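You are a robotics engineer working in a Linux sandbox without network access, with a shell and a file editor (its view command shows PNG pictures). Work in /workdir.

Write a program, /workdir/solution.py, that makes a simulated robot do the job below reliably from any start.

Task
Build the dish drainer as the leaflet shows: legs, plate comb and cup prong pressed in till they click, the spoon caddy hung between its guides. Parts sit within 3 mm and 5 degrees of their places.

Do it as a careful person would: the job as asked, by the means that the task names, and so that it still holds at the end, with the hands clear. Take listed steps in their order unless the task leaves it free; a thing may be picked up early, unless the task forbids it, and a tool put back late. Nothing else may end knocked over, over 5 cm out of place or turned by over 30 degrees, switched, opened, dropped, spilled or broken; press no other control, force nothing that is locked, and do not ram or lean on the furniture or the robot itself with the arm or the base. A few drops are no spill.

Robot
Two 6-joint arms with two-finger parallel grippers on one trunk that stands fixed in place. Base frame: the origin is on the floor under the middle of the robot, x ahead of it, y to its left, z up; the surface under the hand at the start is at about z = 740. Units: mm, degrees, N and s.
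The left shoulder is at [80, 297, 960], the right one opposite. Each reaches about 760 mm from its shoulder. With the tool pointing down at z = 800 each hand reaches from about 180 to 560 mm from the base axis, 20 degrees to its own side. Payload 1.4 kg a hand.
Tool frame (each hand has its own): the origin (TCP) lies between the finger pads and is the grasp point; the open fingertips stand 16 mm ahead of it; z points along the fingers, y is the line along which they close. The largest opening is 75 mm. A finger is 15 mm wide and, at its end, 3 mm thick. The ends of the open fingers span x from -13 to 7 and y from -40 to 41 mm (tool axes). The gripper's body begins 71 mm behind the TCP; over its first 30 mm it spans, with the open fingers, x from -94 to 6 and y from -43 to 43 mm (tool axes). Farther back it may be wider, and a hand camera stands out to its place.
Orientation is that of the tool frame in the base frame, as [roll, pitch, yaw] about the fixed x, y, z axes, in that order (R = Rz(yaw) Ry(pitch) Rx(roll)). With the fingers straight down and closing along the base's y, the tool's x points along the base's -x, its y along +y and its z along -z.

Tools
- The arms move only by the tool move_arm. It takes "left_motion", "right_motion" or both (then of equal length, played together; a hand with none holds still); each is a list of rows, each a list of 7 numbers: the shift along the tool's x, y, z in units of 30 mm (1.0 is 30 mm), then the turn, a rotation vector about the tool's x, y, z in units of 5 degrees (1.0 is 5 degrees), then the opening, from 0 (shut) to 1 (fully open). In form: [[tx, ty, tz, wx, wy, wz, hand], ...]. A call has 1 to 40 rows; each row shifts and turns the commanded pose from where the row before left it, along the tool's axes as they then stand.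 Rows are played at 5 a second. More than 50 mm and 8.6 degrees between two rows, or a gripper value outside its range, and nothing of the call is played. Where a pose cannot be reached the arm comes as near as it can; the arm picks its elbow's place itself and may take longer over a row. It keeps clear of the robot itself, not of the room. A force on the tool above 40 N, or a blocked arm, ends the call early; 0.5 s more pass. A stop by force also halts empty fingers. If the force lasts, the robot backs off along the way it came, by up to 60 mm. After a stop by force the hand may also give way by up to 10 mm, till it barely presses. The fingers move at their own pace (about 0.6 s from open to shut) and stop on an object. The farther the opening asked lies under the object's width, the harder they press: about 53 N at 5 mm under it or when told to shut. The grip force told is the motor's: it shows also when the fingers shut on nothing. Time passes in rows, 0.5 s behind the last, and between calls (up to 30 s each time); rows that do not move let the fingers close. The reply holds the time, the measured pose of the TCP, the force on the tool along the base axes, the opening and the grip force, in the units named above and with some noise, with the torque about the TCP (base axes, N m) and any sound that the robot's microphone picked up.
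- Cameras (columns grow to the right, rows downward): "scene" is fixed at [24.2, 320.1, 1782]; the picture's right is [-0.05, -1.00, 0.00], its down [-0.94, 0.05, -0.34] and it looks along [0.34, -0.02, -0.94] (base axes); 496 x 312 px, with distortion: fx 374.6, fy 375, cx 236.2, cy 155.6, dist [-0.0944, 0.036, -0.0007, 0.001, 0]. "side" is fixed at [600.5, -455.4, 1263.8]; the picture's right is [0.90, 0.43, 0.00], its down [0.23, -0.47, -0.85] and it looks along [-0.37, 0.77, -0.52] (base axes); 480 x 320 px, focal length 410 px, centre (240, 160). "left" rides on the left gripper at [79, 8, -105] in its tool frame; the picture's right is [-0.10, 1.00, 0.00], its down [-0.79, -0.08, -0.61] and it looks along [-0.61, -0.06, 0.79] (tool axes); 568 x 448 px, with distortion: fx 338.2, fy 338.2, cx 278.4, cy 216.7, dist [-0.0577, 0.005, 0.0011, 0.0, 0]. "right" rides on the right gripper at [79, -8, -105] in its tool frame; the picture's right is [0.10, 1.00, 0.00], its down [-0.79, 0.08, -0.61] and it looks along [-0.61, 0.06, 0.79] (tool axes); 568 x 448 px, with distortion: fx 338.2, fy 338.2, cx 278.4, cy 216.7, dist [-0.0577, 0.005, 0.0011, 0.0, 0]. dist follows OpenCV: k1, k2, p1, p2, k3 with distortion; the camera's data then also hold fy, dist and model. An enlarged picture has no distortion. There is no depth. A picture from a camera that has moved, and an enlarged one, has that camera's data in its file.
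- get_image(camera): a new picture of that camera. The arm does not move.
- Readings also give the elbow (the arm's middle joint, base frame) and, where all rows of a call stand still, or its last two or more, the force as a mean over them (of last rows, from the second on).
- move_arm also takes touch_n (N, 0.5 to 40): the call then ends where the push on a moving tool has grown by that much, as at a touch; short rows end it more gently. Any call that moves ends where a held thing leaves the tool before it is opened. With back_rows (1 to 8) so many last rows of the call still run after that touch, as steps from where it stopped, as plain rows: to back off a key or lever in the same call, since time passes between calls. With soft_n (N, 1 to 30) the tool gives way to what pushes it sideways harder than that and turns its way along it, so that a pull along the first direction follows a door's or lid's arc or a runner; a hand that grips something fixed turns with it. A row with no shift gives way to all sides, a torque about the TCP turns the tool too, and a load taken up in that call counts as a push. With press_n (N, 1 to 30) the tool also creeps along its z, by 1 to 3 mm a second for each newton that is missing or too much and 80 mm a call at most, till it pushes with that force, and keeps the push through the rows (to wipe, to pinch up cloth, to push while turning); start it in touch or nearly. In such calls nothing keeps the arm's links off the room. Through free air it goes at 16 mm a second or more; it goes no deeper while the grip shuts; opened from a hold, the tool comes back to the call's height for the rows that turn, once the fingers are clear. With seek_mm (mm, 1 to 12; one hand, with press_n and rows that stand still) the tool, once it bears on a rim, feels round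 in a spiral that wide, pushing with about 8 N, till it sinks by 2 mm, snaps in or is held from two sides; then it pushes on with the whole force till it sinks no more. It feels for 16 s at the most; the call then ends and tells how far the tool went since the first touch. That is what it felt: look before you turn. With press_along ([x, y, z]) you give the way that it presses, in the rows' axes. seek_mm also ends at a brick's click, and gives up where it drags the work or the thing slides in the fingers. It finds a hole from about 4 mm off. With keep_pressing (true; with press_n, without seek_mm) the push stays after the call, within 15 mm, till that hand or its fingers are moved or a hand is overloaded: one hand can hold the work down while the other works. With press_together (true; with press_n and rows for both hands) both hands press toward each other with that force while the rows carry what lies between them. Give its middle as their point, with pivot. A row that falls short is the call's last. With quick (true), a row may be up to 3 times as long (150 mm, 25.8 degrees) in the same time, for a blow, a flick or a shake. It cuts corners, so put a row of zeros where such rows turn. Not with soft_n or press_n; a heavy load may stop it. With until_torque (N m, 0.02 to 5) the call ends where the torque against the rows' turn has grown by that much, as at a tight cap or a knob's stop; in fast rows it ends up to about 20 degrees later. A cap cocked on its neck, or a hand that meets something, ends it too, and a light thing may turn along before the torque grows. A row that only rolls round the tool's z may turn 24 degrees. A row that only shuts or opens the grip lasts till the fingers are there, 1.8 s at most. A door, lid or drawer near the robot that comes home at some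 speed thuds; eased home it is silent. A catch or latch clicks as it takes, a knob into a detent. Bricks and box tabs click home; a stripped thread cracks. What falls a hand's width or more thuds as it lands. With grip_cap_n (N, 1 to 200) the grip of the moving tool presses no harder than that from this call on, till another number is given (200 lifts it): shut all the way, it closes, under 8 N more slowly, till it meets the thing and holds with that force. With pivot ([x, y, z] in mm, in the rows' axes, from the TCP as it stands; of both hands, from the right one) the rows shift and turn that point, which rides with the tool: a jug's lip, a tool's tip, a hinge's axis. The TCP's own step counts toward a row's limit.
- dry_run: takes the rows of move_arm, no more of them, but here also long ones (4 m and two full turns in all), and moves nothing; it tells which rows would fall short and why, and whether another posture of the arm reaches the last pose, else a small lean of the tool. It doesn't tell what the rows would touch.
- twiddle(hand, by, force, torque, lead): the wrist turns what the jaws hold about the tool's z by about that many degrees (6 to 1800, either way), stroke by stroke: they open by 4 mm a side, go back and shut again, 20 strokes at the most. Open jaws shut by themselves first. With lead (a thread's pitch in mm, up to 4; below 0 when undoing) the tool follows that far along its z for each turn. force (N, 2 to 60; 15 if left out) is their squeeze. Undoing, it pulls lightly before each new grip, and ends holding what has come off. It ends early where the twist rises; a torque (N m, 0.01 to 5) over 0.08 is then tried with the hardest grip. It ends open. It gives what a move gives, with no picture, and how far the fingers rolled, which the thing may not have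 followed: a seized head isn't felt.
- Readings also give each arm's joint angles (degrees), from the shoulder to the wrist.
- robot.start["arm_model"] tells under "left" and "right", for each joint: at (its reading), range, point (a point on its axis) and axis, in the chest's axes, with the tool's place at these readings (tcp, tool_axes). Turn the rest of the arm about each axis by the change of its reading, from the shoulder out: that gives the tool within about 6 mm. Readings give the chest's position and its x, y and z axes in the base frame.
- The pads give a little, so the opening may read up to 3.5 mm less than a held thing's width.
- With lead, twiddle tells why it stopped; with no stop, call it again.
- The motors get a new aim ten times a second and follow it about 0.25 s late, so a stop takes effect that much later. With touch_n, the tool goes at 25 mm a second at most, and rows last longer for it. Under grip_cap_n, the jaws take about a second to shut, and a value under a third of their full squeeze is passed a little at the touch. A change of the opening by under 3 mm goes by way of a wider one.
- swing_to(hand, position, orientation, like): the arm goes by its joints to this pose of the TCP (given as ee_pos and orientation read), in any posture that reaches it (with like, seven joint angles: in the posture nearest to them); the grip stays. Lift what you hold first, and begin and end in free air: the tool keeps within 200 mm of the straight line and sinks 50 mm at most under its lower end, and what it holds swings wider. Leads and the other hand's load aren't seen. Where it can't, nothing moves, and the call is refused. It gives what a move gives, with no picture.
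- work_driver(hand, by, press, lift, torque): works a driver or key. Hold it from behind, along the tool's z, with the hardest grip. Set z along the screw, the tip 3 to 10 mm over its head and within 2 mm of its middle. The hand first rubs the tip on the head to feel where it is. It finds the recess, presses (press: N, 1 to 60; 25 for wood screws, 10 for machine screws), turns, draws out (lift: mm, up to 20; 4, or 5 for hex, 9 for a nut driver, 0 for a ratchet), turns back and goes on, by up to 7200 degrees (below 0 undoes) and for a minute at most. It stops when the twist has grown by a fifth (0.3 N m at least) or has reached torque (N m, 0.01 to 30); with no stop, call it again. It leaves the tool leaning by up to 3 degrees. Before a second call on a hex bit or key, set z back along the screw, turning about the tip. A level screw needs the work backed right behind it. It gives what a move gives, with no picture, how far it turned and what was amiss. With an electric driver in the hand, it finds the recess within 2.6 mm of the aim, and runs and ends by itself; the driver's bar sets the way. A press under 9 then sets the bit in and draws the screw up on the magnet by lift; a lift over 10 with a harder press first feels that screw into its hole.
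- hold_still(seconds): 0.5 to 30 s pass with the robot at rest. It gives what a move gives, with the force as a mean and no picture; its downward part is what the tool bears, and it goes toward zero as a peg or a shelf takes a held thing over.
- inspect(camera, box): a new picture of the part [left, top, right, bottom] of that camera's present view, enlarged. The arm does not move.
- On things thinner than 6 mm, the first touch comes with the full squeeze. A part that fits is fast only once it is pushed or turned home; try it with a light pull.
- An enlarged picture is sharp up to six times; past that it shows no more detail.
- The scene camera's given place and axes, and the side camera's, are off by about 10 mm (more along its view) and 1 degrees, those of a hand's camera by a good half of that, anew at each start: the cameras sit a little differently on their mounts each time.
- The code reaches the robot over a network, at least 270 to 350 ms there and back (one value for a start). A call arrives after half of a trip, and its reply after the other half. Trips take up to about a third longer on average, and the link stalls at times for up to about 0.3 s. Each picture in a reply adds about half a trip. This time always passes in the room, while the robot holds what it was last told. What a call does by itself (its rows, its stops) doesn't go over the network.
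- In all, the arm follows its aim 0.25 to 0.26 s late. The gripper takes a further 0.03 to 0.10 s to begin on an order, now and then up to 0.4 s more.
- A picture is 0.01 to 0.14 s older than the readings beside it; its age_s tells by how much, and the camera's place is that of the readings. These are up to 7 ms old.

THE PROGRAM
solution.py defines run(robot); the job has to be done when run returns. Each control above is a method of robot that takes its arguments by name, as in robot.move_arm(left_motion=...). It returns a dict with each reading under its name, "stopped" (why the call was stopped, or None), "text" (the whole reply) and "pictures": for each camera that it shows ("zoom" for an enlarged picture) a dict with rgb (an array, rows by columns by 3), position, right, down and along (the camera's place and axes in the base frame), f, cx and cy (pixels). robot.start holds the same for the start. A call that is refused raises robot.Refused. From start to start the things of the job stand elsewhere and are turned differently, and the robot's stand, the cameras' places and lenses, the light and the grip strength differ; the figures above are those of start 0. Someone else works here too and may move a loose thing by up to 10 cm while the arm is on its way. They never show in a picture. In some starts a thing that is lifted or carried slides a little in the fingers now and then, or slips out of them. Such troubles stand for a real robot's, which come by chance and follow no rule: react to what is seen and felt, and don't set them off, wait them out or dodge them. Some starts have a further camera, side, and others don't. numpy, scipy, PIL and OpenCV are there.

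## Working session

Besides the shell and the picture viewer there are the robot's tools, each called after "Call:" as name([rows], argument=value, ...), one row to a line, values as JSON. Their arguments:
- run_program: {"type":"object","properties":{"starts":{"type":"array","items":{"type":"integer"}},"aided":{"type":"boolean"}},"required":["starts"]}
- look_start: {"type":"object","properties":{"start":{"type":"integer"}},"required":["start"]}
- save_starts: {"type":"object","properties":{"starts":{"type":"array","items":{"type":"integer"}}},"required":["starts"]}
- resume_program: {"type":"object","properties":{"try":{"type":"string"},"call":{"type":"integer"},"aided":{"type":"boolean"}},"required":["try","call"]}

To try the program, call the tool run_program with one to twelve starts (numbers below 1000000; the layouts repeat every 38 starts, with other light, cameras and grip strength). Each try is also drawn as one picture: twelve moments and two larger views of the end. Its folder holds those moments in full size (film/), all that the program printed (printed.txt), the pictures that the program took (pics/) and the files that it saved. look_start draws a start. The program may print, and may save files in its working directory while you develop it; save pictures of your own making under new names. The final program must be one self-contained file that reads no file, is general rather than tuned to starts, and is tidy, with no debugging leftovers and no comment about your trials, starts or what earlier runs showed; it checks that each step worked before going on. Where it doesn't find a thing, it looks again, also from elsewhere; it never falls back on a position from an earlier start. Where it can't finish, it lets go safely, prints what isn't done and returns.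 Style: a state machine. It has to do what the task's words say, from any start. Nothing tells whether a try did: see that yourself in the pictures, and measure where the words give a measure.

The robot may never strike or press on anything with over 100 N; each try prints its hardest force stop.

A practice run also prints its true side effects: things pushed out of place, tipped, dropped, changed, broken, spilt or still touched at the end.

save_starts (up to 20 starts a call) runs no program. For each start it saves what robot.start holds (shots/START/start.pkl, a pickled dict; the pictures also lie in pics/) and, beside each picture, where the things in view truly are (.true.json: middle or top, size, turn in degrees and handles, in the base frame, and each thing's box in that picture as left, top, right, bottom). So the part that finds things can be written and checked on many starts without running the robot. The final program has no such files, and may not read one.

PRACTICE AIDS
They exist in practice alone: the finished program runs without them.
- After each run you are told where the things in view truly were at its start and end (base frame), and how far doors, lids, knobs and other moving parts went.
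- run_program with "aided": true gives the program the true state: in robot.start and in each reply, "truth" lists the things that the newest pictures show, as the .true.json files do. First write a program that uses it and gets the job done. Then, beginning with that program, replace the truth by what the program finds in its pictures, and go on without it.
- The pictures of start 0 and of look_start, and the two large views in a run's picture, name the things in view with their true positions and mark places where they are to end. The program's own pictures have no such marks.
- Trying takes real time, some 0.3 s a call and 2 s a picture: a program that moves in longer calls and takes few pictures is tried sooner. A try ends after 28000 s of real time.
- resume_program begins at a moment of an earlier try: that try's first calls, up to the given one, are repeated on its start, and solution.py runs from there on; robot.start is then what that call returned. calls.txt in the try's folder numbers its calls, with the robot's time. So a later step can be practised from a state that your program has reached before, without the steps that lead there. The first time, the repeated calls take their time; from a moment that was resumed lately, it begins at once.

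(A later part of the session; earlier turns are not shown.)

```bash
cd /workdir; wc -l src/*.py; ls dev; ls
```

```text
  145 src/a_geometry.py
  112 src/b_shapes.py
  201 src/c_vision.py
  183 src/d_parts.py
  135 src/e_belief.py
  184 src/f_arm.py
  154 src/g_scene.py
  133 src/h_find.py
  209 src/i_plan.py
  409 src/j_job.py
 1865 total
__pycache__
ba0.py
ba1.py
ba_006_start11.pkl
ba_006_start16.pkl
ba_007_start0.pkl
ba_007_start33.pkl
ba_007_start36.pkl
baf.py
bg.py
build.py
common.py
dbg.py
drop.py
err.py
err2.py
evs.py
fake.py
jm.py
kin.py
lg.py
lib.py
mo.py
models.py
par.json
replay.py
sg.sh
show1.py
shw.py
sl.py
st.py
sub.py
t1.py
t_cal.py
t_ekf.py
t_find.py
t_plan.py
t_show.py
tools.py
vis.py
x1.py
x2.py
x3.py
x4.py
xp.py
dev
pics
runs
shots
solution.py
src
start0
```

```bash
cd /workdir; cat src/j_job.py
```

```text
# -------------------------------------------------------------------------------------------------------- the job

class Job:
    """The state machine. Each state is a method that returns the next state; a Setback leads to `recover`.

    survey -> search -> calibrate -> choose -> ... -> survey -> search -> choose -> finish
    For each part: choose -> approach -> grip -> carry -> seat [-> press [-> pull]] -> release -> choose
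    To hand it on: choose -> approach -> grip -> carry -> set_down -> release -> choose
    """

    MOST_ATTEMPTS = 12      # with one part
    MOST_LOWERINGS = 10     # in one attempt
    PRESS_FORCES = (4, 8, 12, 15, 18, 21, 23)

    def __init__(self, robot):
        self.robot, self.scene = robot, Scene(robot)
        self.finder, self.planner = Finder(self.scene), Planner(self.scene)
        self.overview = self.part = self.plan = self.arm = None
        self.calibrated = self.surveyed = False
        self.attempts, self.bad_looks = Counter(), 0

    def run(self):
        state = self.survey
        while state is not None and self.attempts[self.part] < self.MOST_ATTEMPTS + 8:
            try:
                state = state()
            except (Setback, self.robot.Refused) as trouble:
                print(f'{state.__name__}: {trouble}')
                self.attempts[self.part] += 1
                if state in (self.approach, self.grip, self.carry, self.set_down, self.seat, self.pull):
                    self.part.failed_holds.append((self.arm, self.plan.grasp.pose))
                state = self.recover if self.attempts[self.part] < self.MOST_ATTEMPTS + 4 else self.finish
        left = [part.name for part in self.scene.parts if not part.fitted]
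        print('Not fitted: ' + ', '.join(left) if left else 'The dish drainer is built.')

    # ---- states

    def survey(self):
        """With the hands out of the way, checks on the things that are known and finds the others."""
        scene = self.scene
        for arm in scene.arms[::-1]:
            self.park(arm)
        self.overview = self.overview or scene.view(scene.overhead)
        for thing in scene.loose():
            if not thing.found or scene.check(thing)[thing] is False:
                thing.fitted &= thing is scene.basket
                self.finder.find(scene.overhead, thing)
        self.surveyed = True
        return self.search

    def search(self):
        """Looks with the hands' cameras for what wasn't found from overhead."""
        scene = self.scene
        for arm in scene.arms[::-1]:
            for x, y, heading in SEARCH_VIEWS[arm.hand]:
                if scene.missing() and not arm.held and self.face(arm, (x, y, TABLE), heading, 420):
                    scene.observe_all(arm.camera, scene.view(arm.camera))
                    for thing in scene.missing():
                        self.finder.find(arm.camera, thing)
        if scene.missing():
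            scene.basket.fitted &= scene.basket.found
            self.attempts[self.part] += 2
            raise Setback('not found: ' + ', '.join(thing.name for thing in scene.missing()))
        return self.examine if self.calibrated else self.calibrate

    def calibrate(self):
        """Each hand looks at its own fingers and at the things from several sides, which tells its arm's errors."""
        scene = self.scene
        left, right = scene.arms
        for arm, tour in ((right, (scene.tray, scene.tray, scene.tray, scene.pan)),
                          (left, (scene.basket, scene.pan, scene.pan, scene.tray))):
            for thing, heading, opening in zip(tour, (0, 50, -50, 0), (20, 75, 45, 45)):
                arm.opening = opening
                if self.face(arm, thing.centre(), heading, 340):
                    view = scene.view(arm.camera)
                    scene.see_fingers(arm, view)
                    scene.observe_all(arm.camera, view)
        self.planner.map_table(scene.overhead, self.overview)
        self.calibrated = True
        return self.examine

    def examine(self):
        """Looks from several sides at a newly found part that might lie another way round."""
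        scene = self.scene
        for part in (part for part in scene.parts if part.ambiguous):
            arm, votes = min(scene.arms, key=lambda arm: (bool(arm.held), norm(part.centre() - arm_base(arm.hand)))), 0
            arm.opening = 75
            for heading in (-50, 50, 0):
                if self.face(arm, part.centre(), heading, 300):
                    scene.observe_all(arm.camera, scene.view(arm.camera), part)
                    votes += self.finder.rate_lookalikes(arm.camera, part)
            part.turn_over(LOOKALIKES[part.name][np.argmax(votes)])
            scene.observe(arm.camera, scene.view(arm.camera, part.centre(), part.shape.radius + 15), part)
        return self.choose

    def choose(self):
        """Takes the leaflet's next step; with none left, it has everything looked over once more."""
        scene = self.scene
        scene.join_stand()
        for part in (scene.basket, scene.caddy):
            part.fitted = any(scene.sits_at(part, *goal) for goal in scene.goals(part))
        held = [arm.held for arm in scene.arms if arm.held]
        todo = held or [part for part in scene.parts if not part.fitted]
        if not todo:
            return self.finish if self.surveyed else self.survey
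        self.part = min([part for part in todo if part.kind is todo[0].kind],
                        key=lambda part: (tilt_of(part.pose()) > 45, norm(part.centre() - arm_base('left'))))
        if self.giving_up():
            return self.finish
        self.surveyed = False
        self.replan()
        return self.carry if held else self.approach

    def approach(self):
        """Brings the open fingers round the part, looking on the way that it is still there."""
        arm, part, grasp = self.arm, self.part, self.plan.grasp

        def goal(height=0.0):
            return shift(z=height) @ part.pose() @ grasp.pose

        arm.opening = grasp.opening
        planned = part.centre()
        self.go(arm, goal(HOVER))
        for height in (45, 12, None):
            if self.look().get(part) is False or norm(part.centre() - planned) > 15:
                raise Setback(f'the {part.name} is not where it was')
            if height:
                arm.line_to(goal(height))
        if not arm.lower(goal(), [(0, 0, 0)], 1.2) and abs(arm.miss(goal(), (0, 0, 0))[2]) > 4:
            raise Setback(f'the fingers do not get down to the {part.name}')
        return self.grip

    def grip(self):
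        """Shuts the fingers and lifts the part, unless it stands in its seat already and only needs pressing."""
        arm, part = self.arm, self.part
        arm.set_opening(0, 6)
        if not max(self.plan.grasp.width - 5, 0.8) < arm.width < self.plan.grasp.width + 4:
            raise Setback(f'the fingers shut to {arm.width} mm on the {part.name}')
        if part.parent:
            part.parent.jostle()
        part.ride_on(arm, 1.5, 0.4, 2, 2)
        arm.held, arm.sounds, self.bad_looks = part, '', 0
        if self.plan.final and self.fitting().clicks and norm(arm.miss(self.tool_at(0), self.feet())).max() < 7:
            return self.press
        arm.rise(HOVER)
        self.check_hold()
        return self.carry

    def carry(self):
        """Takes the part over its place, which is chosen anew for the way it really sits in the hand."""
        intended = self.plan
        self.replan()
        if intended.final and not self.plan.final:
            self.part.failed_holds.append((self.arm, intended.grasp.pose))
        self.go(self.arm, self.tool_at(HOVER, -12 * self.fitting().wall))
        self.check_place()
        into_seat = any(support is self.plan.support and norm(seat[:3, 3] - self.plan.seat[:3, 3]) < 1
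                        for support, seat in self.scene.free_seats(self.part))
        return self.seat if into_seat else self.set_down

    def set_down(self):
        """Puts the part down where one of the hands can take it on."""
        arm = self.arm
        arm.line_to(self.tool_at(16))
        self.check_hold()
        arm.lower(self.tool_at(4), self.feet(), 2.5)
        arm.lower(self.tool_at(-6), self.feet())
        if self.height() > 6:
            raise Setback(f'the {self.part.name} does not come down')
        return self.release

    def seat(self):
        """Lowers the part into its seat by sight. Where it comes to bear beside that, it is lifted and tried again."""
        arm, fitting, misses = self.arm, self.fitting(), []
        top, wall = fitting.gates[0], fitting.wall
        arm.line_to(self.tool_at(top + 32, -12 * wall))
        self.check_place()
        while len(misses) < self.MOST_LOWERINGS:
            aim = likeliest_aim(misses, wall)
            arm.line_to(self.tool_at(top + 16, -8 * wall))
            self.check_place()
            arm.lower(self.tool_at(top + 8, aim - wall), self.feet(), 1.5)
            self.look_closely()
            arm.lower(self.tool_at(top + 1.5, aim + 1.5 * wall), self.feet(), 0.6 + norm(wall))
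            for gate in fitting.gates[1:]:
                if arm.lower(self.tool_at(top - 4), self.feet()):
                    self.look_closely()
                    arm.lower(self.tool_at(gate + 1.5, aim + wall * self.beside()), self.feet(), 0.6)
            arm.lower(self.tool_at(-4), self.feet())
            self.plan.support.jostle()
            self.check_hold()
            if self.clicked() or self.height() < fitting.entered:
                return self.press if fitting.clicks and self.plan.final else self.release
            misses.append(self.beside())
            arm.line_to(self.tool_at(top + 26))
        raise Setback(f'the {self.part.name} does not go in')

    def press(self):
        """Presses harder and harder till the part has clicked and is home."""
        arm, part, plan = self.arm, self.part, self.plan
        part.feel(plan.support, plan.seat, (0.5, 0.5, 30, 30, 30, 30))
        for force in self.PRESS_FORCES:
            with suppress(Setback):     # far out, the arm gives up a high force as soon as it has reached it
                arm.push(self.tool_at(0), part.pose()[:3, 3], force)
            if self.clicked():
                arm.push(self.tool_at(0), part.pose()[:3, 3], 8)
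                part.feel(plan.support, plan.seat, (0.3, 0.3, 0.5, 1, 1, 30))
                return self.release
        return self.pull

    def pull(self):
        """With no click heard, a light pull tells: a part that is fast stays down or takes its support along."""
        arm, part, scene, support = self.arm, self.part, self.scene, self.plan.support
        arm.push(self.tool_at(0), part.centre(), 0)
        self.check_hold()
        for _ in range(8):
            if self.height() < 5:
                arm.nudge((0, 0, 2.5, 0, 0, 0), part.centre())
        fit = scene.fit(arm.camera, scene.view(arm.camera), support, support.spread(2, 3, 2, 1))
        if fit is None or (inv(arm.camera.pose() @ fit.pose @ self.plan.seat) @ part.pose())[2, 3] > 2:
            raise Setback(f'the {part.name} does not click')
        arm.lower(self.tool_at(-4), self.feet())
        return self.release

    def release(self):
        """Eases off, lets go, and looks that the part stays as it should."""
        arm, part, plan = self.arm, self.part, self.plan
        fast = self.fitting().clicks and (plan.final or self.clicked())
        arm.push(arm.pose(), part.centre(), 1)
        self.let_go(arm)
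        part.ride_on(plan.support, 1.5, 2, 2, 1.5)
        part.feel(plan.support, plan.seat, np.full(6, 0.3) if fast else (30, 30, 1, 1, 1, 30))
        part.fitted = fast
        self.attempts[part] += 1
        if plan.support:
            plan.support.jostle()
        arm.rise(HOVER)
        if self.look().get(part) is False:
            raise Setback(f'the {part.name} did not stay where it was put')
        if part is self.scene.basket and self.scene.check(part, self.scene.pan)[self.scene.pan] is False:
            raise Setback('the pan is not where it was')
        return self.choose

    def recover(self):
        """Gets the hands clear, keeping what they hold well; the survey then shows how things stand."""
        if self.holding() and self.clicked():
            return self.release
        if self.holding() and self.slipped_out():
            self.forget_part()
        for arm in self.scene.arms:
            if not arm.held and arm.opening < 1:
                self.let_go(arm)
            if arm.pose()[2, 3] < TABLE + 200:
                arm.rise(HOVER)
        if self.holding() and self.bad_looks >= 2:
            return self.lay_down
        return self.finish if self.giving_up() else self.survey

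    def lay_down(self):
        """Puts a part that is given up, or that sits in the hand in no known way, on a free spot by touch."""
        arm, part = self.arm, self.part
        spots = self.planner.spots(part, part.kind.rests[:1], 15)
        with suppress(Setback):
            self.replan([spot for spot in spots if spot[0]] or spots)     # within a rim, nothing rolls away
            self.go(arm, self.tool_at(HOVER))
        while arm.lower(shift(z=-40) @ arm.pose(), [(0, 0, 0)]):
            pass
        self.let_go(arm)
        self.forget_part()
        return self.recover

    def finish(self):
        """Takes the hands away, empty."""
        if self.holding():
            return self.lay_down
        for arm in self.scene.arms:
            self.park(arm)
        return None

    # ---- what the states share

    def giving_up(self):
        return self.attempts[self.part] >= self.MOST_ATTEMPTS or self.attempts[None] >= 3

    def holding(self):
        return any(arm.held for arm in self.scene.arms)

    def replan(self, goals=None):
        """Plans the next carry toward one of the goals, which are the part's free places unless given."""
        part, scene = self.part, self.scene
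        if goals is None:
            goals = [place for place in scene.free_seats(part) if place[0] is not scene.tray]
            if part.name == 'leg':
                goals = sorted(goals, key=lambda goal: norm(pose_on(*goal)[:3, 3] - arm_base('right')))[-1:]
        plan = goals and self.planner.next_carry(part, goals)
        if not plan:
            raise Setback(f'no way to take the {part.name} to its place')
        self.plan, self.arm = plan, plan.arm

    def fitting(self):
        return FITTINGS[self.part.name]

    def tool_at(self, height, offset=(0, 0)):
        """The tool's pose that has the held part this high over its place."""
        return shift(z=height) @ pose_on(self.plan.support, self.plan.seat) @ shift(*offset) @ inv(self.part.local)

    def feet(self):
        return apply(self.part.local, self.fitting().feet)

    def height(self):
        return -self.arm.miss(self.tool_at(0), self.feet())[:, 2].min()

    def beside(self):
        """How far the held part is beside its place, in that place's axes."""
        return -self.arm.miss(self.tool_at(0), self.feet()).mean(0) @ pose_on(self.plan.support, self.plan.seat)[:3, :2]

    def clicked(self):
        return 'snap' in self.arm.sounds or 'click' in self.arm.sounds

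    def slipped_out(self):
        return self.arm.width < max(self.plan.grasp.width - 6, 0.8)

    def forget_part(self):
        self.part.ride_on(None, 0, 0, 0, 0)
        self.part.found, self.arm.held = False, None

    def look(self, *close_up):
        """Looks with the working hand's camera; tells for each thing whether it was seen."""
        return self.scene.observe_all(self.arm.camera, self.scene.view(self.arm.camera, *close_up), self.part)

    def look_closely(self):
        if self.part is self.scene.basket:
            self.check_place()
        else:
            feet = apply(pose_on(self.plan.support, self.plan.seat), self.fitting().feet)
            self.look(feet.mean(0) + (0, 0, 20), self.part.shape.radius)

    def check_hold(self):
        """Sees how the part sits in the hand, and against what lies under it."""
        if self.slipped_out():
            raise Setback(f'the {self.part.name} has slipped out')
        seen = self.look()
        self.bad_looks = self.bad_looks + 1 if seen.get(self.part) is False else 0
        if self.bad_looks:
            raise Setback(f'the {self.part.name} is not in the hand as it should be')
        return seen

    def check_place(self):
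        """Also sees that the support is still there. The basket hides it from the hand, but not from overhead."""
        seen, support = self.check_hold(), self.plan.support
        if self.part is self.scene.basket and support:
            support.unsettle(support.spread(1.5, 0, 0, 0.4))
            seen = self.scene.check(self.part, support)
        if seen.get(support) is False:
            raise Setback(f'the {support.name} is not where it was')

    def let_go(self, arm):
        arm.set_opening(min(arm.width + 12, 75))
        arm.held = None

    def go(self, arm, pose):
        for other in self.scene.arms:
            if other is not arm:
                self.park(other)
        arm.travel(self.planner.route(arm, arm.joints_near(pose)))

    def park(self, arm):
        """Turns the arm to its own side; with a load, only as far as there is table under that."""
        side = SIDE[arm.hand]
        joints = solve_joints(arm.hand, pointing_down(95, 520 * side, 980, 80 * side, 10))
        if arm.held:
            turned = [np.r_[yaw, arm.joints[1:]] for yaw in np.linspace(45 * side, arm.joints[0], 12)]
            safe = [one for one in turned if self.planner.over_table(tool_pose(arm.hand, one)[:3, 3])]
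            joints = safe[0] if safe else arm.joints
        if abs(joints - arm.joints).max() > 5:
            arm.travel(self.planner.route(arm, joints))

    def face(self, arm, point, heading, distance):
        """Brings the hand's camera to look at the point from a safe height. False if the arm can't."""
        dx, dy, _ = point - arm_base(arm.hand)
        cloud = self.planner.cloud()
        for lean in range(0, 60, 5):
            tool = pointing_down(0, 0, 0, np.degrees(np.arctan2(dy, dx)) + heading, lean)
            tool = shift(*point - apply(tool @ arm.camera.local, (0, -distance / 4, distance))) @ tool
            joints = arm.joints_for(tool)
            if (np.isfinite(strain(joints)) and clearance(gripper_body(75), tool, cloud) > 35
                    and trunk_gap(arm.hand, joints, 75) > 10):
                self.go(arm, tool)
                return True
        return False


# Where each hand looks for a missing thing: x, y and the turn of the hand.
SEARCH_VIEWS = {'right': [(480, -200, 0), (420, 0, 0), (550, -300, 40), (350, -200, -30), (620, -100, -30)],
                'left': [(480, 550, 0), (480, 250, 0), (420, 0, 0), (400, 680, -30), (620, 400, 30), (330, 300, 0)]}


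def likeliest_aim(misses, wall):
    """Where, beside its seat as seen, a part is likeliest to go in, given where it didn't. A wall settles one axis."""
    free = 1 - abs(wall)
    aims = np.mgrid[-6:6.1:0.4, -6:6.1:0.4].T.reshape(-1, 2) * free
    odds = np.exp(-norm(aims))
    for miss in misses:
        odds *= 1 - 0.8 * np.exp(-(norm(aims - miss * free) / 1.8) ** 4)
    return aims[odds.argmax()]


def run(robot):
    Job(robot).run()
```

```bash
cd /workdir; cat src/a_geometry.py src/d_parts.py src/e_belief.py
```

```text
"""Builds the dish drainer: legs into the pan, basket onto the legs, then plate comb, cup prong and spoon caddy.

Things are found by colour and located by fitting their edges in the pictures. One Kalman filter holds their poses
together with the errors of the arms and cameras. The state machine at the end of the file does the job.
Units: mm, degrees, N. A pose is a 4x4 matrix; a "move" is a shift and a rotation vector, six numbers.
"""
import itertools
from collections import Counter, namedtuple
from contextlib import suppress
from functools import lru_cache
from operator import itemgetter

import cv2
import numpy as np
from scipy import ndimage
from scipy.linalg import block_diag
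from scipy.spatial import ConvexHull
from scipy.spatial.transform import Rotation

TABLE = 740.0
AREA = np.array([[150, -560], [1000, 900]])     # the corners of the ground on which things are sought


# ---------------------------------------------------------------------------------------------------------- poses

def rot(axis, degrees):
    """A turn about a coordinate axis (0, 1 or 2)."""
    c, s = np.cos(np.radians(degrees)), np.sin(np.radians(degrees))
    i, j = (axis + 1) % 3, (axis + 2) % 3
    pose = np.eye(4)
    pose[i, i], pose[i, j], pose[j, i], pose[j, j] = c, -s, s, c
    return pose


def shift(x=0.0, y=0.0, z=0.0):
    pose = np.eye(4)
    pose[:3, 3] = x, y, z
    return pose


def inv(pose):
    back = np.eye(4)
    back[:3, :3] = pose[:3, :3].T
    back[:3, 3] = -pose[:3, :3].T @ pose[:3, 3]
    return back


def apply(pose, points):
    return np.asarray(points, float) @ pose[:3, :3].T + pose[:3, 3]


def to_move(pose):
    return np.r_[pose[:3, 3], Rotation.from_matrix(pose[:3, :3]).as_rotvec(degrees=True)]


def from_move(move):
    pose = shift(*move[:3])
    pose[:3, :3] = Rotation.from_rotvec(move[3:], degrees=True).as_matrix()
    return pose


def adjoint(pose):
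    """Turns a small move given in the pose's own frame into the same move in its parent's frame."""
    turn = pose[:3, :3]
    x, y, z = np.radians(pose[:3, 3])
    out = np.zeros((6, 6))
    out[:3, :3] = out[3:, 3:] = turn
    out[:3, 3:] = np.array([[0, -z, y], [z, 0, -x], [-y, x, 0]]) @ turn
    return out


def norm(vectors):
    return np.linalg.norm(vectors, axis=-1)


def tilt_of(pose):
    return np.degrees(np.arccos(np.clip(pose[2, 2], -1, 1)))


def ground_grid(step):
    return np.stack(np.meshgrid(*(np.arange(*ends, step) for ends in AREA.T), [0.0]), -1)[:, :, 0]


def pointing_down(x, y, z, heading=0.0, lean=0.0):
    """A tool pose whose camera faces the heading; the fingertips lean out that way."""
    return shift(x, y, z) @ rot(2, heading) @ rot(1, 180 - lean)


# ----------------------------------------------------------------------------------------------------- kinematics

SIDE = {'left': 1, 'right': -1}
JOINT_AXES = (2, 1, 1, 1, 2, 0)
JOINT_LOW = np.array([-148.0, -88, 2, -88, -88, -118])
JOINT_HIGH = np.array([148.0, 118, 175, 88, 88, 118])
LINK_STEPS = ((0, 0, 0), (20, 0, 0), (0, 0, 264), (245, 0, 60), (74, 0, 0), (0, 0, 0))
LINK_MASSES = ((1.4, (0, 0, 132)), (1.0, (125, 0, 55)), (0.45, (65, 0, 55)), (0.4, (0, 0, 0)), (0.7, (75, 0, 0)))
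TOOL_IN_WRIST = shift(166.3, 0, -44) @ rot(1, 90)


def arm_base(hand):
    return np.array([60.0, 300 * SIDE[hand], 960])


def link_frames(hand, joints):
    """The frames of the six links, then the tool's."""
    frames = [shift(*arm_base(hand))]
    for step, axis, angle in zip(LINK_STEPS, JOINT_AXES, joints - np.array([0, 0, 90, 0, 0, 0])):
        frames.append(frames[-1] @ shift(*step) @ rot(axis, angle))
    return frames[1:] + [frames[-1] @ TOOL_IN_WRIST]


def tool_pose(hand, joints):
    return link_frames(hand, joints)[-1]


def solve_joints(hand, poses):
    """Joint angles for one tool pose or an array of them; NaN where the arm is too short."""
    wrist = poses @ inv(TOOL_IN_WRIST)
    x, y, z = np.moveaxis(wrist[..., :3, 3] - arm_base(hand), -1, 0)
    yaw = np.arctan2(y, x)
    c, s = np.cos(yaw)[..., None], np.sin(yaw)[..., None]
    outward, sideways = c * wrist[..., 0, :3] + s * wrist[..., 1, :3], c * wrist[..., 1, :3] - s * wrist[..., 0, :3]
    pitch = np.arctan2(-wrist[..., 2, 0], outward[..., 0])
    reach, rise = np.hypot(x, y) - 20 - 74 * np.cos(pitch), z + 74 * np.sin(pitch)
    upper, lower = 264.0, np.hypot(245, 60)
    cos_fold = (reach ** 2 + rise ** 2 - upper ** 2 - lower ** 2) / (2 * upper * lower)
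    fold = np.arccos(np.where(abs(cos_fold) <= 1, cos_fold, np.nan))
    shoulder = np.arctan2(reach, rise) - np.arctan2(lower * np.sin(fold), upper + lower * cos_fold)
    elbow = fold + np.arctan2(60, 245)
    return np.degrees(np.stack([yaw, shoulder, elbow, pitch - shoulder - elbow + np.pi / 2,
                                np.arcsin(np.clip(sideways[..., 0], -1, 1)),
                                np.arctan2(-sideways[..., 2], sideways[..., 1])], -1))


def joint_torques(frames, point, force):
    """The torques (N m) of a force at a point about the joints of the given links."""
    axes = np.array([frame[:3, axis] for frame, axis in zip(frames, JOINT_AXES)])
    levers = point - np.array(frames)[:len(axes), :3, 3]
    return np.pad((axes * np.cross(levers, force)).sum(1) / 1000, (0, 6 - len(axes)))


def weight_torques(hand, joints):
    frames = link_frames(hand, joints)
    return sum(joint_torques(frames[:link + 1], apply(frames[link], centre), (0, 0, -9.81 * mass))
               for link, (mass, centre) in enumerate(LINK_MASSES, 1))
# ---------------------------------------------------------------------------------------------- the kit, the hands
# A part's frame is at the middle of its foot, z up.

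QUADRANTS = ((1, 1), (-1, 1), (-1, -1), (1, -1))
POSTS = [(115 * a, 70 * b) for a, b in QUADRANTS]
SOCKETS = [shift(x, y, 8) for x, y in POSTS]                            # a leg's places on the pan
HOLDERS = [shift(30 * a - 50, 30 * b - 50, 6) for a, b in QUADRANTS]    # a leg's places on the tray
BASKET_SEAT = shift(z=72)                                               # on the pan
BASKET_PLACES = {'comb': shift(-50, 0, 5), 'prong': shift(75, 0, 5), 'caddy': shift(60, -115.5, -14.5)}

# How a part goes in. gates: the heights over its seat at which it must be in line. entered: the height under which
# it has gone in. feet: the points that must meet. wall: the side on which it slides down along a wall.
Fitting = namedtuple('Fitting', 'gates entered feet clicks wall', defaults=(False, np.zeros(2)))
FITTINGS = {'leg': Fitting([14], 9, [(0, 0, 0)], True),
            'basket': Fitting([13], 4, [(x, y, 0) for x, y in POSTS]),
            'comb': Fitting([9], 6, [(-33, 0, 0), (33, 0, 0)], True),
            'prong': Fitting([9], 7.2, [(0, 0, 0)], True),
            'caddy': Fitting([18, 6], 3.5, [(-20, 28, 60), (20, 28, 60)], False, np.array([0.0, 1.0]))}


def pan_shape():
    return Shape([rounded(142.5, 97.5, 15.5, 0, 18, rounded(139.8, 94.8, 13.5, 4, 18))]
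                 + [tube(12.1, 6.3, 4, 22, x, y) for x, y in POSTS], 4)


def stand_shape():
    """The pan with its four legs."""
    legs = [Solid(apply(socket, solid.corners)) for socket in SOCKETS for solid in kind('leg').shape.solids[:2]]
    return Shape(kind('pan').shape.solids + legs, 4)


def tray_shape():
    return Shape([rounded(135, 135, 17, 0, 10.6, rounded(132.4, 132.4, 15, 4, 10.6))]
                 + [lathe([(10.2, 4), (10.2, 20)], *holder[:2, 3]) for holder in HOLDERS], 5)


def basket_shape():
    solids = [box(-135, 135, -90, 90, *z, box(-131.5, 131.5, -86.5, 86.5, *z)) for z in ((45.8, 58), (0, 10.2))]
    solids.append(box(-131.5, 131.5, -26, 26, 0, 4.8))
    for k in (-1, 1):
        solids += [box(x - 5.6, x + 5.6, k * 90, k * 86.5, 10.2, 45.8) for x in np.linspace(-128.6, 128.6, 14)]
        solids += [box(k * 135, k * 131.5, y - 5.6, y + 5.6, 10.2, 45.8) for y in np.linspace(-80, 80, 9)]
    solids += [box(x - 5.3, x + 5.3, -86.5, 86.5, 0, 4.5) for x in range(-95, 96, 19)]
    solids += [tube(17, 5.6, 0, 12, x, y) for x, y in POSTS]
    solids += [lathe([(4, 4.8), (4, 11.5), (2.9, 14)], x, sides=12) for x in (-83, -17, 75)]
    solids += [box(x - 2.7, x + 2.7, -90, -86.5, 58, 64) for x in (36, 84)]
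    return Shape(solids, 7)


def leg_shape():
    return Shape([lathe(profile, sides=40) for profile in (
        [(9.55, 14), (9.55, 64)], [(5, 64), (5, 74.3), (3.1, 77)], [(5, 0), (6, 2), (6, 14)])], 2.5)


def comb_shape():
    fin = [(19.9, 4.6)] + [(7.9 + 12 * np.cos(a), 43 + 12 * np.sin(a)) for a in np.linspace(0, np.pi / 2, 6)]
    return Shape([box(0, k * 60, -22, 22, 0, 4.6, lathe([(4.5, 0), (4.5, 4.6)], k * 33)) for k in (-1, 1)]
                 + [Solid([(x + a * 1.9, b * y, z) for y, z in fin for a, b in QUADRANTS])
                    for x in range(-44, 45, 22)], 3)


def prong_shape():
    return Shape([lathe(profile, sides=40) for profile in (
        [(16, 0), (16, 11)], [(9.5, 11), (9.3, 45), (7, 82), (4, 87)])], 2.5)


def caddy_shape():
    return Shape([rounded(27.6, 24.8, 6.4, 0, 75, rounded(25.1, 22.3, 4.6, 3, 75)),
                  box(-20, 20, 23, 33, 72.5, 75), box(-20, 20, 30, 33, 54.4, 72.5)], 3)


def leaflet_shape():
    shape = Shape([Solid([(x, y, z) for x in (-210, 210) for y, z in ((-96, 0), (-94, 0), (94, 265), (96, 265))])], 8)
    shape.cloud = np.vstack([np.linspace((x, -95, 0), (x, 95, 265), 30) for x in range(-210, 211, 15)])
    return shape


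Grasp = namedtuple('Grasp', 'pose width opening cost')   # the tool's pose in the part's frame
LEANS = (0, 10, 18, 25, 30, 35, 40, 45, 50)


def grasps_at(x, y, z, headings, width, opening, cost=0.0):
    return [Grasp(pointing_down(x, y, z, heading, lean), width, opening, cost + ((lean - 12) / 20) ** 2)
            for heading in headings for lean in LEANS]


def tip_grasps(heights, headings, width, opening, back=0):
    """Grasps from all round for a part that lies, with the TCP held back from the part's axis."""
    return [Grasp(pointing_down(0, 0, z, heading, lean) @ shift(z=-back), width, opening, 4)
            for z in heights for heading in headings for lean in range(-180, 180, 10)]


def basket_grasps():
    """Pinches of the top rail; the nearer to the basket's middle, the less it tips."""
    places = [(x, k * 88.2, 0) for x in (0, -30, 30, -60, 60, -90) for k in (-1, 1) if (x, k) != (30, -1)]
    places += [(k * 133.2, y, 90) for y in (0, -40, 40) for k in (-1, 1)]
    return [grasp for x, y, heading in places for grasp in
            grasps_at(x, y, 49, (heading, heading + 180), 3.5, 30, abs(y if heading else x) / 25 + heading / 45)]


def caddy_grasps():
    grasps = grasps_at(0, -4, 65, (90, -90), 55, 75)
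    for heading in (90, -90):
        grasps += sum((grasps_at(k * 26.4, -heading / 20, 67, (heading,), 2.5, 22, 1) for k in (-1, 1)), [])
    return grasps + grasps_at(-5, -23.5, 67, (0,), 2.5, 22, 0.7) + grasps_at(5, -23.5, 67, (180,), 2.5, 22, 0.7)


# turns: those that leave the part the same. rests: the ways it can stand or lie, upright first.
# rescues: further grasps, for when the usual ones won't do.
Kind = namedtuple('Kind', 'name shape colour turns rests grasps rescues')

# Where the edges hardly tell how a thing is turned: the number of such turns, and the marks that do tell.
MARKS = {'basket': (2, 'teal', [(36, -88, 61), (84, -88, 61)]),
         'tray': (4, 'white', [holder[:3, 3] + (0, 0, 50) for holder in HOLDERS])}

# The turns after which a part looks much the same from afar.
LOOKALIKES = {'leg': [np.eye(4), shift(z=78) @ rot(1, 180)],
              'caddy': [flip @ rot(2, 90 * k) for flip in (np.eye(4), shift(z=75) @ rot(1, 180)) for k in range(4)]}


@lru_cache(None)
def kind(name):
    build, colour, symmetry, grasps, lying, rescues = {
        'pan': (pan_shape, 'grey', 2, [], [], []),
        'tray': (tray_shape, 'yellow', 1, [], [], []),
        'leaflet': (leaflet_shape, 'white', 1, [], [], []),
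        'basket': (basket_shape, 'white', 1, basket_grasps(), [], []),
        'leg': (leg_shape, 'white', 24, grasps_at(0, 0, 46, (0,), 19, 42),
                [rot(0, 90)], tip_grasps((22, 36, 50), (0,), 19, 30, 8)),
        'prong': (prong_shape, 'teal', 24, grasps_at(0, 0, 38, (0,), 19, 46) + grasps_at(0, 0, 54, (0,), 19, 46, 1),
                  [rot(0, 97)], tip_grasps((28, 44, 60), (0,), 19, 32, 6)),
        'comb': (comb_shape, 'teal', 2, grasps_at(0, 0, 47, (90,), 4, 15) + grasps_at(0, 0, 36, (0,), 40, 64),
                 [rot(0, 93), rot(0, 180)], tip_grasps((40,), (90,), 4, 15) + tip_grasps((8, 30), (0,), 42, 60)),
        'caddy': (caddy_shape, 'teal', 1, caddy_grasps(), [rot(0, 90), rot(0, -82), rot(1, 90), rot(1, -90), rot(0, 180)],
                  tip_grasps((20, 50), (90, -90), 55, 72) + tip_grasps((25,), (0, 180), 50, 72)),
    }[name]
    turns = np.array([rot(2, 360 * k / symmetry) for k in range(symmetry)])
    shape = build()
    rescues = [grasp for grasp in rescues
               if gripper_body(grasp.width + 2).outside_by(apply(inv(grasp.pose), shape.cloud)).min() > 0]
    return Kind(name, shape, colour, turns, [np.eye(4)] + lying, grasps, rescues)


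def resting(shape, rest, x, y, floor, yaw):
    """The pose of a shape that rests on a floor with its centre over (x, y)."""
    turned = rot(2, yaw) @ rest
    return shift(*(x, y) - apply(turned, shape.centre)[:2], floor - apply(turned, shape.corners)[:, 2].min()) @ turned


def yaws_of(kind_, rest, step):
    """The turns about the vertical that make a difference to a thing that rests this way."""
    if kind_.name == 'leaflet':
        return np.arange(-135, -44, step)       # it faces its reader
    return np.arange(0, 360 / (len(kind_.turns) if abs(rest[2, 2]) > 0.99 else 1), step)


# Sections through a finger, from its tip: z, front x, back x, inner y, outer y.
FINGER = ((15.0, 4.4, -2.9, 0.1, 1.9), (14.8, 6.85, -6.4, 0.1, 2.1), (-9.8, 7.2, -26.4, 0.45, 6.2),
          (-18.7, 7.8, -34.5, 1.2, 8.3), (-36.7, 7.9, -49.3, 2, 16))
FINGER_ROOM = ((16, 7, -7, 0, 3), (-20, 8, -36, 0, 10), (-38, 8, -58, 0, 20), (-57, 8, -94, 0, 33))


def finger_solids(sections, width):
    return [Solid([(x, k * (width / 2 + y), z) for z, *spans in pair for x in spans[:2] for y in spans[2:]])
            for k in (-1, 1) for pair in zip(sections, sections[1:])]


@lru_cache(None)
def gripper_body(width, with_camera=True):
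    """All that rides on the wrist: the fingers, their racks, the motor, and the camera on its rod."""
    rack = max(width / 2 + 33, 80 - width / 2)
    solids = finger_solids(FINGER_ROOM, width) + [box(-94, 6, -rack, rack, -72, -57), box(-94, 6, -43, 43, -100, -71),
                                                  lathe([(34, -100), (34, -200)], -44, sides=8)]
    return Body(solids + with_camera * [box(-10, 80, -12, 12, -140, -105), box(74, 102, -22, 22, -134, -102)])


LINK_BODIES = {1: Body([box(-35, 35, -42, 42, -35, 300)]),
               2: Body([box(-35, 90, -36, 36, -35, 95), box(90, 278, -34, 34, 27, 93)]),
               3: Body([box(-33, 112, -35, 35, -35, 90)])}

# What the robot keeps its hands from: its base plate and the arms' feet.
TRUNK = Body([box(-60, 176, -440, 440, 843, 862)]
             + [lathe([(60, 862), (60, 1030)], *arm_base(hand)[:2]) for hand in SIDE])
# ---------------------------------------------------------------------------------------------- what is known where

class Belief:
    """A Kalman filter over the errors of all frames."""

    def __init__(self):
        self.frames, self.cov = [], np.zeros((0, 0))

    def add(self, frame, sigmas):
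        self.frames.append(frame)
        self.cov = block_diag(self.cov, np.diag(np.square(sigmas)))
        return slice(len(self.cov) - len(sigmas), len(self.cov))

    def sensitivity(self, frame, seen_from):
        """How the errors move one frame against another, in the first one's axes."""
        slope = np.zeros((6, len(self.cov)))
        for sign, link in ((1, frame), (-1, seen_from)):
            while link is not None:
                slope[:, link.slot] += sign * link.twists()
                link = link.parent
        return adjoint(inv(frame.pose())) @ slope

    def learn(self, slope, cov, move, information):
        """Takes in a fit that went by this move from a guess with this covariance."""
        shared = self.cov @ slope.T
        errors = shared @ np.linalg.solve(cov, move)
        self.cov -= shared @ np.linalg.solve(np.eye(len(cov)) + information @ cov, information) @ shared.T
        self.cov = (self.cov + self.cov.T) / 2
        for frame in self.frames:
            frame.correct(errors[frame.slot])

    def restate(self, slot, slope, fresh):
        """Makes some errors a linear function of all, plus fresh uncertainty."""
        shared = slope @ self.cov
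        own = shared @ slope.T + fresh
        self.cov[slot], self.cov[:, slot] = shared, shared.T
        self.cov[slot, slot] = own


class Frame:
    """An uncertain pose that rides on a parent frame (None: the room)."""

    def __init__(self, belief, parent, local, sigmas):
        self.belief, self.parent, self.local = belief, parent, local
        self.slot = belief.add(self, sigmas)

    def pose(self):
        return pose_on(self.parent, self.local)

    def twists(self):
        return adjoint(self.pose())

    def correct(self, move):
        self.local = self.local @ from_move(move)


class Camera(Frame):
    def __init__(self, belief, name, picture, arm=None):
        view = View(picture)
        self.name, self.lens = name, view
        self.moment, self.views = None, []
        if arm is None:
            super().__init__(belief, None, view.told, (10, 10, 15, 1, 1, 1))
        else:
            super().__init__(belief, arm, inv(arm.read_pose) @ view.told, (4, 4, 10, 0.4, 0.4, 0.4))


class Thing(Frame):
    def __init__(self, belief, name):
        super().__init__(belief, None, np.eye(4), np.zeros(6))
        self.name, self.kind, self.shape = name, kind(name), kind(name).shape
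        self.found = self.fitted = self.ambiguous = False
        self.failed_holds = []
        self.looks = 0      # how often the hand's camera has seen it sit the same way in that hand

    def centre(self):
        return apply(self.pose(), self.shape.centre)

    def covers(self, points):
        """Whether the points are within the thing's outline, seen from above."""
        return self.found & (abs(apply(inv(self.pose()), points)[..., :2]) < self.shape.high[:2]).all(-1)

    def spread(self, sideways, up, tilt, turn):
        """A covariance in the thing's own axes, from uncertainties about its centre in the room's."""
        slope = adjoint(inv(self.pose()) @ shift(*self.centre())) * (sideways, sideways, up, tilt, tilt, turn)
        if len(self.kind.turns) > 2:
            slope[5] = 0
        return slope @ slope.T

    def holder(self):
        return None if isinstance(self.parent, Thing) else self.parent

    def unsettle(self, cov):
        """Allows for the thing, and what it is fitted to, having moved."""
        self.looks = 0
        if self.fitted:
            self.parent.unsettle(adjoint(self.local) @ cov @ adjoint(self.local).T)
        else:
            self.belief.cov[self.slot, self.slot] += cov

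    def jostle(self):
        self.unsettle(self.spread(0.7, 0, 0, 0.3))

    def put(self, parent, local, *sigmas):
        """Forgets where the thing was; what it is fitted to comes along."""
        self.found = True
        if self.fitted:
            self.parent.put(parent, local @ inv(self.local), *sigmas)
        else:
            self.parent, self.local, self.looks = parent, local, 0
            self.belief.restate(self.slot, np.zeros((6, len(self.belief.cov))), self.spread(*sigmas))

    def ride_on(self, parent, *sigmas):
        """Hands the thing to another parent, where it is."""
        self.belief.restate(self.slot, self.belief.sensitivity(self, parent), self.spread(*sigmas))
        self.looks = 0
        self.parent, self.local = parent, self.pose() if parent is None else inv(parent.pose()) @ self.pose()

    def turn_over(self, turn):
        """Takes the thing to lie another way round."""
        slope = adjoint(inv(turn)) @ np.eye(len(self.belief.cov))[self.slot]
        self.local, self.ambiguous = self.local @ turn, False
        self.belief.restate(self.slot, slope, self.spread(2, 2, 3, 3))

    def feel(self, support, seat, sigmas):
        """Takes in that touch puts the thing at this pose on the support, as far as the sigmas say."""
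        slope = self.belief.sensitivity(self, support)
        cov = slope @ self.belief.cov @ slope.T + 1e-4 * np.eye(6)
        gap = to_move(inv(self.pose()) @ pose_on(support, seat))
        noise = np.diag(np.square(sigmas))
        self.belief.learn(slope, cov, cov @ np.linalg.solve(cov + noise, gap), np.linalg.inv(noise))


def pose_on(support, seat):
    return seat if support is None else support.pose() @ seat
```

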